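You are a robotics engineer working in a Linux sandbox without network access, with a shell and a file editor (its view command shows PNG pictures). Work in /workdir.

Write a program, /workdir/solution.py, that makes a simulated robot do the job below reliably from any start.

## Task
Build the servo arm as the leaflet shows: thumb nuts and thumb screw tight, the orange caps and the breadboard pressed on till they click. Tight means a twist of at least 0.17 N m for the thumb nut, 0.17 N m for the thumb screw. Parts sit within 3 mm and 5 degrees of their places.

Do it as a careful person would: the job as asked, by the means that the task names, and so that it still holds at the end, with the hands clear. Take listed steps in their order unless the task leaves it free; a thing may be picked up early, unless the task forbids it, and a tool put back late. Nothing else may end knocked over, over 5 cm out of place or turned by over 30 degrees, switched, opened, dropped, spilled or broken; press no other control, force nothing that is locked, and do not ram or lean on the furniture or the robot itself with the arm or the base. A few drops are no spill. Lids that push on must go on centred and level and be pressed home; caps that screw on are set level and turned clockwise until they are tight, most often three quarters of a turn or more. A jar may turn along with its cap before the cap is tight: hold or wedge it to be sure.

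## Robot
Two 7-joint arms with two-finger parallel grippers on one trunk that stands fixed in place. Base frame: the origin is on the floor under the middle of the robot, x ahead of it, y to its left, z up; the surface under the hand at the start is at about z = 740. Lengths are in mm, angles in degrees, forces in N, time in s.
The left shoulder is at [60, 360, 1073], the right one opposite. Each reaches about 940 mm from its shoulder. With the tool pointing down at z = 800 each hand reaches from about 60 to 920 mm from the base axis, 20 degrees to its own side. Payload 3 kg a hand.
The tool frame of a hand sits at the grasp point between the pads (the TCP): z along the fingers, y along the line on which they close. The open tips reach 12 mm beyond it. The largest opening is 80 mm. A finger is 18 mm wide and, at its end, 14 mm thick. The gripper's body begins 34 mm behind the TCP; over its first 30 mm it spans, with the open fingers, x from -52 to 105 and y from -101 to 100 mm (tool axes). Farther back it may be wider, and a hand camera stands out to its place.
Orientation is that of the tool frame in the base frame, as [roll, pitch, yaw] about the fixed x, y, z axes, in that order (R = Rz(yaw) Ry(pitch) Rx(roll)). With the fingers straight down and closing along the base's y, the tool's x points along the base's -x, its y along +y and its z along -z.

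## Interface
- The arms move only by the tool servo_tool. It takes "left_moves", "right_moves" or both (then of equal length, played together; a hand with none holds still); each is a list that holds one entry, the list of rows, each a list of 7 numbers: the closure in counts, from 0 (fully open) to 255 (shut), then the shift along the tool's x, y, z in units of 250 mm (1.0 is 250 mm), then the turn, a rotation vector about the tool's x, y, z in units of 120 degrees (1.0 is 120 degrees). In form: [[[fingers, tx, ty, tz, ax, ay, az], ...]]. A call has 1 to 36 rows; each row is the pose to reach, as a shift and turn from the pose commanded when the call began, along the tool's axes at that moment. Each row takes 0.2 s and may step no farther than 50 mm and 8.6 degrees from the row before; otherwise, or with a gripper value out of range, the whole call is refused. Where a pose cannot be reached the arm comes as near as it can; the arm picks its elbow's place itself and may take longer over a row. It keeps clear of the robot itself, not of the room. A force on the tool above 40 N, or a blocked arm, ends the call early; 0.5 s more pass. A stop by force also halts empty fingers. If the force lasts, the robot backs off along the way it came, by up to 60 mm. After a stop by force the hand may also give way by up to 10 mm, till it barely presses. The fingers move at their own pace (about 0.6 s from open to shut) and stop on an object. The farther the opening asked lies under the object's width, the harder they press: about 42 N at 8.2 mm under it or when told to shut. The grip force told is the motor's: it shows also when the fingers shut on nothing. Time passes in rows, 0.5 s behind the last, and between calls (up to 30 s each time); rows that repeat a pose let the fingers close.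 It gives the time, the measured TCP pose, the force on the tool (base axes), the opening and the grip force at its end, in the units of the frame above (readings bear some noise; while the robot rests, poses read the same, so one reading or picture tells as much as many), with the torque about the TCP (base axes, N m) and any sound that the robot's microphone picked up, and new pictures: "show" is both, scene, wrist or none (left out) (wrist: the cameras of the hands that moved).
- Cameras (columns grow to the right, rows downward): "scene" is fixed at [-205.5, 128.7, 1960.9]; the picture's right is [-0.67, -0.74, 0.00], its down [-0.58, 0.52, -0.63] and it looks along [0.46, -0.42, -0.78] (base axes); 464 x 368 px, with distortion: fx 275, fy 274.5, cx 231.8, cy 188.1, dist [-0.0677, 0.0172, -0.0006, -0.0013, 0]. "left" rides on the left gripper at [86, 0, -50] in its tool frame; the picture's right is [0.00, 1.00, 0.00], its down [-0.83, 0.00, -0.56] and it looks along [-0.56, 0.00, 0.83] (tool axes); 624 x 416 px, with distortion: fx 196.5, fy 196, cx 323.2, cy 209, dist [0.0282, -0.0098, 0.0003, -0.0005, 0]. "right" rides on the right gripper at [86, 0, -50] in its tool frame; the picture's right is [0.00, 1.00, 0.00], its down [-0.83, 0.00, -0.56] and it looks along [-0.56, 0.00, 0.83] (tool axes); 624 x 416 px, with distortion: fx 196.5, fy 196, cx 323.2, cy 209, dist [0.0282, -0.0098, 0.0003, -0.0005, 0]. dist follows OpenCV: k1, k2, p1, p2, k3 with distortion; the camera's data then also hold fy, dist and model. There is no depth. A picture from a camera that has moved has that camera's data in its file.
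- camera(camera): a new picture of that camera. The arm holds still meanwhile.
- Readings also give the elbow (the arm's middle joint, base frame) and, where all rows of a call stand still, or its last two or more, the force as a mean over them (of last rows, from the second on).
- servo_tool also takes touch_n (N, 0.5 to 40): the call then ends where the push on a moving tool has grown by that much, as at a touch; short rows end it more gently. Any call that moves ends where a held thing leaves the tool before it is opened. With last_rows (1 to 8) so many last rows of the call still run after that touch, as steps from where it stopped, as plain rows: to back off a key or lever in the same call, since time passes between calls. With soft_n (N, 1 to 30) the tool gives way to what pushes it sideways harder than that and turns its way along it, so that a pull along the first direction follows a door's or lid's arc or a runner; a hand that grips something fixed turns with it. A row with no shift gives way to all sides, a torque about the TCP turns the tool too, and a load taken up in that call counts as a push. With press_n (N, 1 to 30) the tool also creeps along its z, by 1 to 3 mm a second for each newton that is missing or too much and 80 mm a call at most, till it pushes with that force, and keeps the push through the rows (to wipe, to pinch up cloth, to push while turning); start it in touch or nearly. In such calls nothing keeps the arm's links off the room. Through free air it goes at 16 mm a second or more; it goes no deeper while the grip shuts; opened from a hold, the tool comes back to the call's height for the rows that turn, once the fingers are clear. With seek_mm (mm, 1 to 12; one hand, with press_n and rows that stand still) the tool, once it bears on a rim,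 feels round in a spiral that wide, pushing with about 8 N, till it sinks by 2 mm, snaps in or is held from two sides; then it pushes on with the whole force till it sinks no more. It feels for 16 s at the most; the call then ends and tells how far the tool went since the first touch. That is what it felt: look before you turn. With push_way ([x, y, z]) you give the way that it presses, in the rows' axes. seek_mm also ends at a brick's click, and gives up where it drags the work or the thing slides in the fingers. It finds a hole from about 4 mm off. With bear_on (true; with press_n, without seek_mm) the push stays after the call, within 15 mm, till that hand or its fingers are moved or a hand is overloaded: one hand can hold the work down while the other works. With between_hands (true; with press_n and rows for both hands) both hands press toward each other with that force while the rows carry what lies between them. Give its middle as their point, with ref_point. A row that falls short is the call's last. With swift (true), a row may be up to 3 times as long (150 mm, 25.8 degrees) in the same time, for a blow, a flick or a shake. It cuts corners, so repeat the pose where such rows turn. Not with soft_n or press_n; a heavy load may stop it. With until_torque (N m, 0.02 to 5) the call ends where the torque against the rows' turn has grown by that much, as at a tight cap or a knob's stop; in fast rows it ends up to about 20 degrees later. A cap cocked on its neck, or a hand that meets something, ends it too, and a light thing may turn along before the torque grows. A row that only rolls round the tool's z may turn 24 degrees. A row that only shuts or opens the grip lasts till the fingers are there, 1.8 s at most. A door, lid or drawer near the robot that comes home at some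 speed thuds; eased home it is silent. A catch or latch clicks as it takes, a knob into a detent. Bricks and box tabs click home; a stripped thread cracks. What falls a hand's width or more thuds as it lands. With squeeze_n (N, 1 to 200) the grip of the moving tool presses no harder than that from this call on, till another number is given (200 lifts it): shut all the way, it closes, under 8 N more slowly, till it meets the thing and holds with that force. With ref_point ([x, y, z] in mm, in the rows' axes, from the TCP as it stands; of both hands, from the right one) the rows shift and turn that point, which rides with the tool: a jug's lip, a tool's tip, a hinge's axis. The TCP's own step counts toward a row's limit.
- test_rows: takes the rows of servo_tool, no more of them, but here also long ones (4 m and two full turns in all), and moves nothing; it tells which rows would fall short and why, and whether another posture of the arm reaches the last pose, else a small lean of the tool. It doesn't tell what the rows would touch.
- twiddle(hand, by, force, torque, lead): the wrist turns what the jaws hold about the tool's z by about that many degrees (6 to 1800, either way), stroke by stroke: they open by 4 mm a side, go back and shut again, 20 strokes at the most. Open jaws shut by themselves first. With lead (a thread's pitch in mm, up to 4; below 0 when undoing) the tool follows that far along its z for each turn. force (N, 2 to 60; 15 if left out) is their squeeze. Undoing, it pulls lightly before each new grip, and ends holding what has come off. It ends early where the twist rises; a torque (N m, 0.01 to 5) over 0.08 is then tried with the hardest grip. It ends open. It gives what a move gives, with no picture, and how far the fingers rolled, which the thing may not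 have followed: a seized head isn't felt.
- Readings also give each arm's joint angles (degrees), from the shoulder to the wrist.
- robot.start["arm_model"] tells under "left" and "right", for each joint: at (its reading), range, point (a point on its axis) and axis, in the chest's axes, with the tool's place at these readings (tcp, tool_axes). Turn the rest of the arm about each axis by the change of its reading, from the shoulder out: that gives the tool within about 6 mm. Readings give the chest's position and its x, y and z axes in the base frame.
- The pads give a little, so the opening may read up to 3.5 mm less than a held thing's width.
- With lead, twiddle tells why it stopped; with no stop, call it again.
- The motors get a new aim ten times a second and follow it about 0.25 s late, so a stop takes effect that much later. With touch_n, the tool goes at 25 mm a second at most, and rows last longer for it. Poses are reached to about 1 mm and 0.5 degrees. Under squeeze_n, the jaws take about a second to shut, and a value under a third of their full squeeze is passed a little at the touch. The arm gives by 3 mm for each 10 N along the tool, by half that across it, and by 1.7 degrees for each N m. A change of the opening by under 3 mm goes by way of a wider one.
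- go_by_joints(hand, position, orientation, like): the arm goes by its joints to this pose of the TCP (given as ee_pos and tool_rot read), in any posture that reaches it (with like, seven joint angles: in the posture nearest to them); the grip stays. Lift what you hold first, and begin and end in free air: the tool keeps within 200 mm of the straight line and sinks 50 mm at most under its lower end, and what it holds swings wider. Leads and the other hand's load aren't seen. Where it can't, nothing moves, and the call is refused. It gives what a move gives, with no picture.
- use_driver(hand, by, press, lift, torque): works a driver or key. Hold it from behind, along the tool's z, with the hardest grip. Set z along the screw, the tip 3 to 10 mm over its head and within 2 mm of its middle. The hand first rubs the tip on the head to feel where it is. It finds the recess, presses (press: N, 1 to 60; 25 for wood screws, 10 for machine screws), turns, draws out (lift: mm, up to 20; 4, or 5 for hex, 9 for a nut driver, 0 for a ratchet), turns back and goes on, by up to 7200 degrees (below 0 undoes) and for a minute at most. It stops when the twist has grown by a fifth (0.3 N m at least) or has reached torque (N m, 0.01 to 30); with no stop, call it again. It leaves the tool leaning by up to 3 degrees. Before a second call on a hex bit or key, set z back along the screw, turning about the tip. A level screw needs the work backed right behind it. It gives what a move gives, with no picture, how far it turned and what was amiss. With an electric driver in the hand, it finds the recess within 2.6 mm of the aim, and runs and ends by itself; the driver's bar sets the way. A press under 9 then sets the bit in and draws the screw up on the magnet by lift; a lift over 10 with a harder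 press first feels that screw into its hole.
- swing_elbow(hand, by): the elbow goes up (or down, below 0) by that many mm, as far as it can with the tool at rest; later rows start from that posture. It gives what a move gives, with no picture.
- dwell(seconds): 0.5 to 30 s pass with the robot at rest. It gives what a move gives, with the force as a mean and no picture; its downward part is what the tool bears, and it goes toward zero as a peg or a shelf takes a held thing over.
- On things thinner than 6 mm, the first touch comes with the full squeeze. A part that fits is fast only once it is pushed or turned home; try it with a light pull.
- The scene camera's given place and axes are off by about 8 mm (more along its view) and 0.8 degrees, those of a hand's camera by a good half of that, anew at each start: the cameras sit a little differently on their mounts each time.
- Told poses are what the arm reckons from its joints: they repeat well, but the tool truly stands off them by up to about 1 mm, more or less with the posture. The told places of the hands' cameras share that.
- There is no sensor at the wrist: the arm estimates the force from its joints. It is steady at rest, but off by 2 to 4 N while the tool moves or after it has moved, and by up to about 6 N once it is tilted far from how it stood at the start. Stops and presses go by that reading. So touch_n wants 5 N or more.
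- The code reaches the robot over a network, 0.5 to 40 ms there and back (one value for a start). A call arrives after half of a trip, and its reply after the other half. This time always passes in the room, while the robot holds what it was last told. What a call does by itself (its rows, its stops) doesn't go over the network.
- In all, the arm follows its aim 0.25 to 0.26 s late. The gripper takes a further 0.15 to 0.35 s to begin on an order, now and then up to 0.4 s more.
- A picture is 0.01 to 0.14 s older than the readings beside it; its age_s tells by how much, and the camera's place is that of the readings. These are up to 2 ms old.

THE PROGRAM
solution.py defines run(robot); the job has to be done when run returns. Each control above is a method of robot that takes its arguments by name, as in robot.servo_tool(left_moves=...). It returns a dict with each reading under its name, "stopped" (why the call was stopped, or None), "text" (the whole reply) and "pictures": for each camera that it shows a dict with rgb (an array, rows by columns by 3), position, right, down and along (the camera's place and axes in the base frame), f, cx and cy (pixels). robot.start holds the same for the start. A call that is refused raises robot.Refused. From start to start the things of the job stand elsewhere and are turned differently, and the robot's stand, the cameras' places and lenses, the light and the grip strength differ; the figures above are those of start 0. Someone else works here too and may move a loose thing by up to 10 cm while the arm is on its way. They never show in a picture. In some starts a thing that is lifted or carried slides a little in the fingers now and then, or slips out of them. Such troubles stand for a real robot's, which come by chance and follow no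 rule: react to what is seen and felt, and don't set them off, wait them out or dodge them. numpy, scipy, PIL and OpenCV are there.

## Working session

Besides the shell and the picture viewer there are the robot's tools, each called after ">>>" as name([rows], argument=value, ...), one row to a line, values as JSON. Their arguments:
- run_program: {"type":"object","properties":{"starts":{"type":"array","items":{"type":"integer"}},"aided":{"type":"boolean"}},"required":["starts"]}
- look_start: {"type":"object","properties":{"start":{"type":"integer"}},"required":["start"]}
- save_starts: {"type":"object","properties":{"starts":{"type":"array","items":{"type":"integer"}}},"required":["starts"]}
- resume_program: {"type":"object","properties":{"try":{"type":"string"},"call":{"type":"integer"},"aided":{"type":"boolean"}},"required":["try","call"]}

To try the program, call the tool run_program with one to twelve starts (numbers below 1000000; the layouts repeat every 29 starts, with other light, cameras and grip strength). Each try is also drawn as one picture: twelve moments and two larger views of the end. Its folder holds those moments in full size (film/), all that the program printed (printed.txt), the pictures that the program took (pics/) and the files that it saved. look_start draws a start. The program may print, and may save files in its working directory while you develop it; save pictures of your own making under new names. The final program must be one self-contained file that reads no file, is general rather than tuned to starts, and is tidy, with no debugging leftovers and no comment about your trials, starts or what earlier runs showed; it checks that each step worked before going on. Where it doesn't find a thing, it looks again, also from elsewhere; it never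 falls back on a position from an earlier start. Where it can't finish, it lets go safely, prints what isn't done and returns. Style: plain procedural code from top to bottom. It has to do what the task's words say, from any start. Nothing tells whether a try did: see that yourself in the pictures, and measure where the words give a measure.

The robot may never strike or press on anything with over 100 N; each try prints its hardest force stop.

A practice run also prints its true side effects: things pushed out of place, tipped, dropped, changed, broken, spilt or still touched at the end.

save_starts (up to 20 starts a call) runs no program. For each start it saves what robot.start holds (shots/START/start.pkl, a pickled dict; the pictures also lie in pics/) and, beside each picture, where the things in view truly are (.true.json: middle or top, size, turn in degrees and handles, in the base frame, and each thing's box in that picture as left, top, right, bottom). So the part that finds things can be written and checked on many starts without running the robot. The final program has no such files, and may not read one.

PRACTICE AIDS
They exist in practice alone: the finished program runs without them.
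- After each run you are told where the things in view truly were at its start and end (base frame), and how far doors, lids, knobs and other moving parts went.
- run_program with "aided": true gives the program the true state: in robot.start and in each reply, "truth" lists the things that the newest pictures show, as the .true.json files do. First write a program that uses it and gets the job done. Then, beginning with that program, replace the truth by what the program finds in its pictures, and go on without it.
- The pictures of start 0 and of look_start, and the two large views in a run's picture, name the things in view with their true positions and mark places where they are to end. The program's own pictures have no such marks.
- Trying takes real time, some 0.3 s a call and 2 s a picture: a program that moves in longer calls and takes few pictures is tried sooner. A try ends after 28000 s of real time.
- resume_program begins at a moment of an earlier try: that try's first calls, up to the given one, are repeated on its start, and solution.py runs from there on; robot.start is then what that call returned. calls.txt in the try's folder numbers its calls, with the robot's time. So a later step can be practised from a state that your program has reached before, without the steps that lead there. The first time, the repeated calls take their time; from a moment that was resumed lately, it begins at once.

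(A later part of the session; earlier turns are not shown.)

```bash
cd /workdir/runs; n=$(grep -n "=== clamp" 025_start5/log.txt | cut -d: -f1); sed -n "$n,+75p" 025_start5/log.txt | cut -c1-210
```

```text
=== clamp call 269 t 414 real 576
  REL base [769.0 -20.4 749.2] -90.3 clamp [-19.8 0.6 38.0 0.1]; mount [-20.7 0.4 32.9 -0.1]; counte [-124.7 0.5 29.1 0.0]; pan se [-20.5 0.9 11.9 0.1]; glide  [111.9 -0.1 9.0 -0.0]; sleeve [22.2 0.0 9.0 0.0]; 
  270 move      r n5 [769.5 -0.4 939.4] y90 e[-0.3 1.1 0.1] 0.0 F[0.7 0.9 -0.7] Tz-0.06 w43.8/0.0 t416 1.8s 
  271 move      r n12 [560.0 -430.0 939.4] y0 e[0.5 -1.5 2.6] 0.2 F[0.8 0.1 0.3] Tz-0.07 w43.8/0.0 t419 3.1s 
  272 move      l n10 [617.9 89.5 900.9] y-75 e[-0.3 -0.9 -0.7] 0.2 F[-0.4 1.0 1.2] Tz-0.07 w80.1/0.1 t422 2.9s 
  273 move      l n5 [617.9 89.5 816.4] y-75 e[0.5 0.7 -0.0] 0.0 F[-1.2 0.2 1.8] Tz0.14 w80.1/0.2 t423 1.8s 
  LOOK 274 dz-0.04 mat749.4 base:69; count:83; SUB thumb nut 0.94 d[0.2 1.2 -0.0]; count:83; T-thumb[0.1 0.6 0.4]0 2.2s
  275 move      l n5 [618.1 90.6 794.4] y-75 e[0.2 -0.4 0.6] 0.1 F[-0.9 0.4 2.3] Tz0.09 w32.9/0.0 t426 1.8s 
  276 move      l n6 [618.1 90.6 769.4] y-75 e[-0.3 0.2 -0.2] 0.1 F[-0.4 0.7 0.8] Tz0.08 w32.9/0.0 t427 2.0s {'touch_n': 10}
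  277 move      l n2 [618.1 90.6 766.4] y-75 e[0.2 0.1 0.2] 0.4 F[-1.9 0.6 1.2] Tz0.12 w32.9/0.0 t428 1.0s 
  278 pick      l n4 [618.3 90.7 766.6] y-75 e[0.0 0.0 -0.1] 0.0 F[-2.4 0.5 0.7] Tz0.10 w23.4/44.6 t430 2.6s 
  279 move      l n5 [618.3 90.7 849.3] y-75 e[0.5 0.7 -0.9] 0.0 F[-0.5 -0.4 0.3] Tz0.10 w23.4/45.1 t432 2.8s 
  280 move      l n16 [769.6 42.5 849.3] y50 e[-0.2 -0.8 0.9] 0.1 F[-0.9 0.1 1.7] Tz0.07 w23.4/45.6 t436 7.8s 
  LOOK 281 dz-0.11 mat749.2 SUB base 0.96 d[-0.1 0.2 -0.0]; clamp:87; mount:65; count:84; pan s:85; HELD thumb nut 0.87 d[0.1 -0.0 0.2] r[-0.1 0.1 0.0]; count:67; T-base[0.3 0.7 0.0]-0; T-thumb[0.4 0.9 0.0]0 3.
  282 move      l n3 [769.7 42.5 827.0] y50 e[0.4 0.6 -0.9] 0.2 F[-1.1 0.6 2.5] Tz0.20 w23.4/44.8 t438 2.9s 
  LOOK 283 dz-0.22 mat749.0 SUB base 0.90 d[-0.0 -0.2 0.1]; clamp:90; mount:63; count:84; pan s:83; HELD thumb nut 0.82 d[-0.0 -0.0 0.0] r[-0.1 0.1 0.0]; count:78; T-base[0.1 0.7 -0.2]-0; T-thumb[0.0 0.2 0.5]0 
  284 move      l n2 [769.4 42.5 820.7] y50 e[-0.2 0.1 0.8] 0.5 F[-0.5 0.2 0.6] Tz0.16 w23.4/45.3 t440 3.3s 
  285 move      l n5 [769.2 42.6 815.7] y51 e[-0.2 -0.2 2.1] 0.2 F[-2.4 1.9 5.8] Tz0.18 w23.4/44.6 t442 6.5s 
  286 move      l n1 [769.0 42.4 824.7] y50 e[-0.1 -0.1 -3.3] 0.1 F[-1.3 0.4 0.1] Tz0.03 w23.4/45.1 t442 3.6s 
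  287 move      l n1 [769.4 42.5 826.7] y50 e[-0.7 -0.4 0.4] 0.5 F[-1.2 0.9 0.3] Tz0.00 w23.4/44.8 t443 1.6s 
  LOOK 288 dz0.15 mat749.2 SUB base 0.94 d[-0.3 -0.7 -0.1]; clamp:92; mount:71; count:81; pan s:90; HELD thumb nut 0.87 d[-0.0 0.0 0.0] r[-0.1 0.1 0.0]; count:76; T-base[0.4 0.9 -0.1]-0; T-thumb[0.0 0.3 0.4]0 2
  289 move      l n2 [768.8 42.7 820.9] y50 e[0.7 0.2 -0.3] 0.2 F[-1.8 0.2 0.8] Tz0.06 w23.4/44.8 t445 3.0s 
  290 insert    l n1 [769.0 42.8 820.8] y50 e[0.5 0.1 -0.2] 0.1 F[-2.1 0.4 0.8] Tz0.05 w23.4/44.8 t446 2.8s 
  291 insert    l n1 [769.0 42.8 820.8] y50 e[-0.5 -0.3 1.1] 0.1 F[-1.9 0.1 0.0] Tz0.07 w23.4/45.2 t446 2.6s 
  292 insert    l n1 [768.7 42.6 821.2] y50 e[-0.3 0.3 -0.6] 0.4 F[-0.5 0.1 0.0] Tz0.13 w23.4/45.0 t447 2.9s 
  293 insert    l n1 [768.7 42.8 820.8] y50 e[0.2 0.4 0.9] 0.3 F[-0.9 0.5 -0.6] Tz0.17 w23.4/45.4 t448 2.4s 
  294 move      l n5 [768.9 43.2 815.9] y50 e[-0.3 -0.8 2.0] 0.0 F[-2.4 0.1 4.8] Tz0.08 w23.4/45.3 t449 6.8s 
    ! 295 servo_tool the left tool went since the first touch: [-0.1, 0.0, 0.0] | stopped in row 2 (left hand): it sank and bears again, or is held from two sides; the commanded pose is now the measured one
  295 try_step  l n2 [768.6 42.4 817.9] y50 e[-0.1 0.0 -0.1] 0.4 F[0.0 -1.3 0.0] Tz0.04 w23.4/44.3 t453 15.0s {'press_n': 8, 'seek_mm': 3}
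  296 move      l n1 [768.5 42.4 824.9] y50 e[0.8 0.1 2.2] 0.3 F[-1.7 0.4 0.0] Tz0.07 w23.4/45.5 t454 3.1s 
  297 move      l n1 [768.8 42.7 826.9] y50 e[-0.2 -0.2 -2.7] 0.1 F[-1.3 -0.1 0.6] Tz0.09 w23.4/44.8 t455 1.6s 
  LOOK 298 dz-0.19 mat749.0 SUB base 0.85 d[-0.6 -1.0 0.4]; clamp:89; mount:86; count:79; pan s:82; HELD thumb nut 0.82 d[-0.1 -0.1 -0.1] r[-0.1 0.1 0.0]; count:77; T-base[0.4 1.5 -0.3]-0; T-thumb[0.4 0.4 0.1]0
  299 move      l n2 [767.5 43.4 820.8] y50 e[-0.1 0.9 0.1] 0.3 F[-1.0 0.1 1.0] Tz0.09 w23.4/45.0 t457 3.0s 
  300 insert    l n1 [767.5 43.7 820.8] y50 e[-0.5 -0.4 0.3] 0.3 F[-0.2 1.3 1.0] Tz0.08 w23.4/44.4 t458 2.5s 
  301 insert    l n1 [767.3 43.4 820.9] y50 e[0.6 0.1 0.3] 0.2 F[-0.6 0.5 1.1] Tz0.12 w23.4/44.8 t458 2.5s 
  302 insert    l n1 [767.6 43.4 820.9] y50 e[0.4 0.2 0.1] 0.3 F[-0.5 -0.2 1.2] Tz0.15 w23.4/45.3 t459 2.4s 
  303 insert    l n1 [767.6 43.5 820.9] y50 e[-0.5 -0.6 -0.1] 0.2 F[-0.3 -0.2 1.1] Tz0.12 w23.4/45.1 t460 3.2s 
  304 move      l n4 [767.1 42.9 815.8] y50 e[0.1 0.2 2.1] 0.1 F[-1.7 1.6 5.2] Tz0.12 w23.4/44.7 t461 5.3s 
    ! 305 servo_tool the left tool went since the first touch: [-0.1, 0.0, 0.0] | stopped in row 2 (left hand): it sank and bears again, or is held from two sides; the commanded pose is now the measured one
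  305 try_step  l n2 [767.2 43.1 817.9] y50 e[-0.1 0.0 0.0] 0.5 F[1.1 -1.4 1.0] Tz0.16 w23.4/44.6 t465 15.6s {'press_n': 8, 'seek_mm': 3}
  306 move      l n1 [767.1 43.1 824.8] y50 e[-0.1 0.1 -0.1] 0.1 F[-0.5 0.2 -0.4] Tz0.18 w23.4/45.0 t465 3.4s 
  307 move      l n1 [767.5 43.4 826.8] y50 e[-0.2 0.2 0.1] 0.3 F[-1.8 0.4 0.4] Tz0.17 w23.4/44.9 t466 1.4s 
  LOOK 308 dz0.24 mat749.2 SUB base 0.91 d[-0.3 0.2 0.1]; clamp:89; mount:85; count:78; pan s:83; HELD thumb nut 0.85 d[-0.0 -0.0 0.0] r[-0.0 0.1 0.0]; count:74; T-base[0.6 1.9 -0.0]0; T-thumb[0.4 0.5 0.0]0 til
  309 move      l n2 [767.5 43.7 821.0] y50 e[0.4 0.3 -0.1] 0.1 F[-0.6 -0.2 1.4] Tz0.17 w23.4/45.1 t468 2.3s 
  310 insert    l n1 [767.6 43.8 821.0] y50 e[0.2 0.1 -0.1] 0.1 F[-0.7 0.1 0.9] Tz0.17 w23.4/45.3 t469 1.9s 
  311 insert    l n1 [767.6 43.8 821.0] y50 e[-0.6 -0.6 -0.1] 0.1 F[-0.6 0.6 1.6] Tz0.15 w23.4/45.1 t470 1.6s 
  312 insert    l n1 [767.3 43.6 821.0] y50 e[-0.3 -0.3 -0.2] 0.1 F[-0.7 0.3 1.6] Tz0.14 w23.4/44.7 t470 2.4s 
  313 insert    l n1 [767.3 43.6 821.0] y50 e[0.6 0.8 0.7] 0.5 F[-0.7 -0.4 0.8] Tz0.09 w23.4/44.9 t471 2.1s 
  314 move      l n5 [767.9 44.4 816.0] y50 e[0.0 -0.4 1.7] 0.1 F[-3.4 0.5 4.7] Tz0.14 w23.4/45.2 t473 5.3s 
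    ! 315 servo_tool the left tool went since the first touch: [1.0, 0.0, 0.0] | stopped in row 2 (left hand): it sank and bears again, or is held from two sides; the commanded pose is now the measured one
  315 try_step  l n2 [767.9 44.0 817.7] y50 e[0.9 -0.1 0.2] 0.7 F[-2.2 0.5 1.3] Tz0.04 w23.4/44.8 t480 28.9s {'press_n': 8, 'seek_mm': 3}
  316 move      l n1 [768.8 43.9 825.0] y50 e[0.9 -0.1 2.3] 0.3 F[-0.9 0.5 1.7] Tz-0.06 w23.4/44.9 t481 2.6s 
  317 move      l n1 [769.7 43.8 842.0] y50 e[-0.5 -0.1 -3.3] 0.3 F[-0.6 0.6 -1.3] Tz0.00 w23.4/45.4 t482 1.0s 
  318 move      l n16 [618.0 90.7 842.0] y-75 e[0.3 0.1 0.9] 0.3 F[-0.2 0.6 0.4] Tz0.01 w23.4/44.3 t486 7.9s 
  319 move      l n3 [618.0 90.7 788.4] y-75 e[-0.7 -0.4 -0.4] 0.1 F[-0.3 -0.2 0.4] Tz-0.15 w23.4/44.8 t487 2.8s 
  320 move      l n9 [618.0 90.7 765.9] y-75 e[0.0 -0.6 0.3] 0.1 F[-1.1 0.1 2.4] Tz0.05 w23.4/45.0 t489 3.7s {'touch_n': 8}
  321 let_go    l n3 [618.0 90.1 766.2] y-75 e[-0.2 0.6 0.0] 0.0 F[-1.1 0.9 2.4] Tz0.06 w32.5/0.0 t491 2.0s 
  322 move      l n6 [617.8 90.7 806.2] y-75 e[0.2 -0.2 0.0] 0.1 F[-0.1 0.6 0.0] Tz0.18 w32.5/0.1 t492 1.7s 
  LOOK 323 dz-0.07 mat749.2 base:65; clamp:51; mount:87; count:84; SUB thumb nut 0.92 d[-0.2 0.5 -0.0]; sleev:70; count:89; T-thumb[-0.1 1.1 0.3]0 1.8s
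  324 move      l n2 [618.1 90.5 836.9] y-75 e[0.2 0.4 -0.3] 0.1 F[-0.1 0.5 0.5] Tz0.15 w79.8/0.1 t495 1.8s 
  325 move      l n1 [617.9 91.1 836.9] y-75 e[-0.0 -0.3 -0.6] 0.4 F[-0.6 0.6 1.9] Tz0.05 w79.8/0.0 t496 0.8s 
  326 move      l n2 [617.9 91.1 816.3] y-75 e[0.2 -0.0 0.8] 0.2 F[-1.7 0.1 2.1] Tz0.09 w79.8/0.0 t496 0.7s 
  LOOK 327 dz0.12 mat749.3 base:68; count:85; SUB thumb nut 0.94 d[-0.1 0.1 0.0]; count:85; T-thumb[-0.2 1.2 0.4]0 1.7s
  328 move      l n5 [617.8 91.2 794.4] y-75 e[0.4 -0.0 0.1] 0.2 F[-1.6 0.5 1.7] Tz-0.03 w32.5/0.0 t499 1.8s 
  329 move      l n6 [617.8 91.2 769.4] y-75 e[-0.6 -0.4 -0.1] 0.4 F[-1.2 0.6 1.5] Tz0.01 w32.5/0.0 t501 1.6s {'touch_n': 10}
  330 move      l n2 [617.8 91.2 766.4] y-75 e[-0.2 0.7 -0.6] 0.4 F[0.1 0.3 2.3] Tz0.00 w32.5/0.1 t502 0.8s 
  331 pick      l n1 [617.8 91.4 766.2] y-75 e[-0.1 -0.2 -0.0] 0.4 F[-0.6 -0.2 2.4] Tz-0.05 w32.5/0.0 t502 0.6s 
  332 pick      l n4 [617.7 91.2 766.2] y-75 e[0.0 0.1 -0.1] 0.0 F[-0.6 0.3 1.7] Tz-0.03 w23.4/45.1 t504 2.3s 
  333 move      l n5 [617.7 91.3 848.7] y-75 e[0.0 -0.1 -0.2] 0.1 F[-1.4 0.4 -0.5] Tz0.07 w23.4/45.0 t506 2.2s 
  334 move      l n16 [767.1 43.9 848.7] y50 e[-0.2 -0.8 0.8] 0.2 F[-1.4 -0.2 1.2] Tz0.28 w23.4/44.6 t509 6.8s 
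  LOOK 335 dz0.16 mat749.4 SUB base 0.95 d[-0.1 0.2 0.0]; clamp:86; mount:91; count:84; pan s:87; HELD thumb nut 0.83 d[-0.1 0.1 -0.1] r[0.1 0.1 0.0]; count:60; T-base[0.4 1.1 0.2]0; T-thumb[0.2 0.4 0.4]0 2.2s
  336 move      l n3 [767.4 44.0 827.0] y50 e[0.1 0.6 -0.2] 0.2 F[-1.7 -0.5 0.8] Tz0.04 w23.4/44.5 t512 2.6s 
  LOOK 337 dz0.09 mat749.5 SUB base 0.95 d[0.1 -0.1 0.0]; clamp:90; mount:84; count:83; pan s:85; HELD thumb nut 0.86 d[-0.0 0.0 -0.0] r[-0.1 0.1 0.0]; count:71; T-base[0.4 1.0 0.3]0; T-thumb[0.4 0.4 0.0]0 3.1s
  338 move      l n2 [767.4 43.9 821.1] y50 e[0.3 0.7 -0.3] 0.5 F[-0.5 0.6 0.7] Tz-0.05 w23.4/45.0 t514 2.9s 
  339 insert    l n1 [767.5 44.1 821.0] y50 e[0.1 -0.1 -0.6] 0.5 F[-0.8 1.0 0.1] Tz0.07 w23.4/45.0 t514 2.6s 
  340 move      l n4 [767.6 44.0 816.1] y50 e[-0.4 -0.1 1.6] 0.1 F[-2.0 0.6 3.7] Tz0.19 w23.4/45.2 t516 4.1s 
```

```bash
cd /workdir; wc -l dev/src/*.py; cat dev/src/70_work.py
```

```text
   70 dev/src/10_head.py
  199 dev/src/20_kit.py
  126 dev/src/25_move.py
  170 dev/src/30_see.py
  212 dev/src/40_find.py
   79 dev/src/50_look.py
  121 dev/src/60_plan.py
  261 dev/src/70_work.py
   19 dev/src/80_run.py
 1257 total

# ------------------------------------------------------------------ taking and giving

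def shut(hand):
    closure[hand] = 255
    servo(hand, [hand_pose(hand)] * 4)


def holds(hand, part):
    return -5 < reading[hand + '_gripper_width'] - GRASPS[part['kind']][4] < 2


def pick(part, hand, grip):
    """Looks at a part from just above it and takes hold of it."""
    take_over(hand)
    closure[hand] = 0
    travel(hand, raised(part['pose'] @ inv(grip), 50))
    look(hand, part)
    if (part['seen'] or 0) < 0.45:
        return False
    target = part['pose'] @ inv(grip)
    closure[hand] = counts(opening_for(part))
    move(hand, raised(target, 28), step=8, rest=2)
    if move(hand, raised(target, 3), step=5, touch_n=10):
        settle(hand, target, 0.4)
        shut(hand)
        if holds(hand, part):
            held = inv(hand_pose(hand)) @ part['pose']
            held[1, 3] = grip[1, 3]
            part.update(state='held', hand=hand, grip=held)
            return True
    set_fingers(hand, opening_for(part))
    move(hand, raised(hand_pose(hand), 50), step=15)
    return False


def let_go(part, state):
    """Opens the hand that holds a part and lifts it clear."""
    hand = part['hand']
    part.update(state=state, pose=hand_pose(hand) @ part['grip'])
    set_fingers(hand, opening_for(part))
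    move(hand, raised(hand_pose(hand), 40), step=8)


def set_down(part, goal):
    hand = part['hand']
    travel(hand, raised(goal @ inv(part['grip']), 22))
    move(hand, raised(goal @ inv(part['grip']), -0.5), step=3, rest=1, touch_n=8)
    let_go(part, 'loose')
    part['pose'] = goal
    look(hand, part)


def bring_base_near():
    """Slides the bare base toward the robot, as far as there is room, so that both hands reach its middle."""
    base = built['base']
    for _ in range(3):
        others = standing_points([part for part in parts if part is not base])
        x, y, z = carry(inv(base['pose']), others).T
        room = (-y - 52)[(abs(x) < 170) & (y < 0)].min(initial=99)
        by = min(base['pose'][0, 3] - 766, room - 3, 30)
        if by < 2.5:
            return
        goal = base['pose'] @ pose(np.clip(base['pose'][1, 3] + 20, -12, 12), -by)
        choice = best_carry(base, goal)
        if not choice:
            return
        _, hand, grip, _ = choice
        if pick(base, hand, grip):
            settle(hand, goal @ inv(base['grip']), 0.5)
            let_go(base, 'built')
            base['pose'] = goal
            look(hand, base)


def make_room(first):
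    """Sets aside the loose parts that the hands could hardly get at once the steps from `first` on are under way."""
    for last in range(first + 1, len(STEPS)):
        *coming, final = outlook(STEPS[first:last + 1])
        for part in loose(final['kind']):
            later = standing_points([other for other in parts if other is not part] + coming)
            direct = best_carry(part, final['pose'], points=later)
            choice = (not direct or direct[0] > 12) and best_stopover(part, final['pose'], coming)
            if choice and pick(part, *choice[1:3]):
                set_down(part, choice[3])


# ------------------------------------------------------------------ fitting

def twist(part, by, rate, **options):
    """Turns the hand on a nut or screw clockwise along its thread, once the fingers have shut or opened."""
    start = hand_pose(part['hand'])
    turns = np.linspace(0, by, int(np.ceil(abs(by) / rate)) + 1)
    servo(part['hand'], [start @ pose(z=-PITCH[part['kind']] * turn / 360, yaw=-turn) for turn in turns], **options)


def thread_catches(part, sweep):
    """Gives a nut or screw its first turn and tries it with a light pull; if it gives, turns it back."""
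    hand = part['hand']
    twist(part, sweep, 16)
    low = hand_pose(hand)[2, 3]
    move(hand, raised(hand_pose(hand), 5), step=2.6, rest=1)
    if hand_pose(hand)[2, 3] < low + 1.5:
        return True
    twist(part, -sweep, 16)
    return False


def twist_rises(part, by, rate, torque):
    """Turns a nut or screw with a fresh grip, and goes back open. Tells whether the twist grew by `torque`."""
    hand = part['hand']
    start = yaw_of(hand_pose(hand))
    closure[hand] = 255
    twist(part, by, rate, until_torque=torque)
    rose = 'torque' in (reading['stopped'] or '')
    closure[hand] = counts(opening_for(part))
    twist(part, wrap(yaw_of(hand_pose(hand)) - start + 130) - 130, 24)
    return rose


def tighten(part, place, sweep):
    """Runs a caught nut or screw down till the twist rises, and slowly tries that three more times."""
    kind, hand = part['kind'], part['hand']
    closure[hand] = counts(opening_for(part))
    twist(part, -sweep, 24)
    settle(hand, place)
    for _ in range(int((THREAD[kind] / PITCH[kind] + 6) * 360 / sweep)):
        if all(twist_rises(part, *stroke) for stroke in ((sweep, 24, 0.2), (40, 4, 0.27), (16, 4, 0.2), (16, 4, 0.2))):
            return
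    let_go(part, 'built')
    raise Trouble('the ' + kind + ' does not get tight')


def clicked():
    return [sound for sound in sounds if sound in ('snap', 'click', 'pop')][-1:] in (['snap'], ['click'])


def insert(part, step, spin):
    """Lines a held part up over its place and slides it on; where it bears on a rim, it feels for the way in."""
    kind, hand, host, slide = part['kind'], part['hand'], built[step['host']], step['slide']
    if kind in THREAD:
        yaw, sweep = best_stroke(hand, part, seat(step, host))
        spin = yaw + yaw_of(part['grip']) - yaw_of(seat(step, host))

    def aim(height):
        return raised(seat(step, host) @ pose(yaw=spin) @ inv(part['grip']), height)

    def height():
        return hand_pose(hand)[2, 3] - aim(0)[2, 3]

    def sink_to(level, **options):
        move(hand, raised(hand_pose(hand), level - height()), **options)

    travel(hand, aim(slide + 30))
    look(hand, built['base'], host, part)
    sounds.clear()
    for attempt in range(4):
        move(hand, aim(slide + 8), step=8)
        look(hand, built['base'], host, part)
        settle(hand, aim(slide + 2))
        sink_to(slide - 3, step=1.7, rest=1)
        if attempt and height() > slide - 1.7:
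            servo(hand, [hand_pose(hand)] * 2, press_n=8, seek_mm=3)
        if height() < slide - 1.7 and kind in PRESSED:
            for push in (8, 13, 18, 24):
                sink_to(-3 - push / 1.6, step=1.5, touch_n=push)
                if clicked():
                    return True
        elif height() < slide - 1.7 and kind in THREAD:
            sink_to(THREAD[kind] - 1.8, step=5, touch_n=10)
            if height() < THREAD[kind] + 1.5 and thread_catches(part, sweep):
                tighten(part, pose(*carry(seat(step, host), np.array([0, 0, GRASPS[kind][2] + TIP + 0.5])), yaw), sweep)
                return True
        elif height() < slide - 1.7:
            sink_to(-0.6, step=5, rest=1, touch_n=10)
            if height() < 1.6:
                return True
        sink_to(slide + 6, step=8)
    return False


def seen_in_place(part):
    """Looks whether a part that was let go is where it should be; in doubt, once more from another side."""
    hand = part['hand']
    for shift in (None, pose(-12, 0, 12, 20)):
        if shift is not None:
            move(hand, hand_pose(hand) @ shift)
        look(hand, built['base'], part['host'], part)
        if (part['seen'] or 0) > 0.25:
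            return True
    return False


def try_step(step):
    """Brings a step one carry nearer to its end, and tells whether it is done."""
    kind, host = step['kind'], built[step['host']]
    if not loose(kind):
        search_mat(kind)
    options = [(best_carry(part, seat(step, host)), part) for part in loose(kind)]
    direct, part = min(options, key=lambda option: option[0][0] if option[0] else np.inf)
    choice = direct or best_stopover(part, seat(step, host))
    if not choice:
        raise Trouble('cannot get at the ' + kind)
    _, hand, grip, goal = choice
    if not pick(part, hand, grip):
        search_mat(kind)
        return False
    origin = part['pose']
    if not direct or not insert(part, step, yaw_of(goal) - yaw_of(seat(step, host))):
        set_down(part, origin if direct else goal)
        return False
    let_go(part, 'built')
    part.update(host=host, pose=seat(step, host))
    if not seen_in_place(part):
        forget(part)
        return False
    built[kind] = part
    return True


def carry_out(step):
    for _ in range(8):
        try:
            if step['kind'] == 'boom':
                make_room(STEPS.index(step))
            if try_step(step):
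                return
        except Dropped:
            search_mat(step['kind'])
    raise Trouble('cannot get the ' + step['kind'] + ' to its place')


def pinch(hand, place, width):
    """Closes the fingers to a width at a pose, which centres what lies between them."""
    closure[hand] = counts(width + 30)
    move(hand, raised(place, 35), step=10, rest=1)
    if move(hand, raised(place, 2), step=5, touch_n=10):
        settle(hand, place, 0.25)
        for opening in (width + 10, width + 4, width, width + 12):
            set_fingers(hand, opening)
    move(hand, raised(hand_pose(hand), 35), step=10)


def true_up():
    """Pinches the boom into line with the base, and the claw shut, where they have swung."""
    base, boom, claw = built['base'], built['boom'], (built['right claw finger'], built['left claw finger'])
    _, hand, turn = min((strain(hand, boom['pose'] @ pose(10, 0, 10, turn), 60, standing_points(parts)), hand, turn)
                        for hand in HANDS for turn in (0, 180))
    take_over(hand)
    for _ in range(6):
        closure[hand] = 0
        travel(hand, boom['pose'] @ pose(90, 0, 75, turn))
        look(hand, base, boom, *claw)
        line = inv(base['pose']) @ boom['pose']
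        if abs(carry(line, np.array([88, 0, 0]))[1]) > 1.6:
            pinch(hand, base['pose'] @ pose(line[0, 3] + 10, 0, line[2, 3] + TIP - 2, turn), 40)
        elif max(abs(wrap(yaw_of(finger['pose']) - yaw_of(boom['pose']))) for finger in claw) > 2:
            pinch(hand, boom['pose'] @ pose(127, 0, 10 + TIP, turn), 17.5)
        else:
            return
    raise Trouble('cannot line up the boom and the claw')
```

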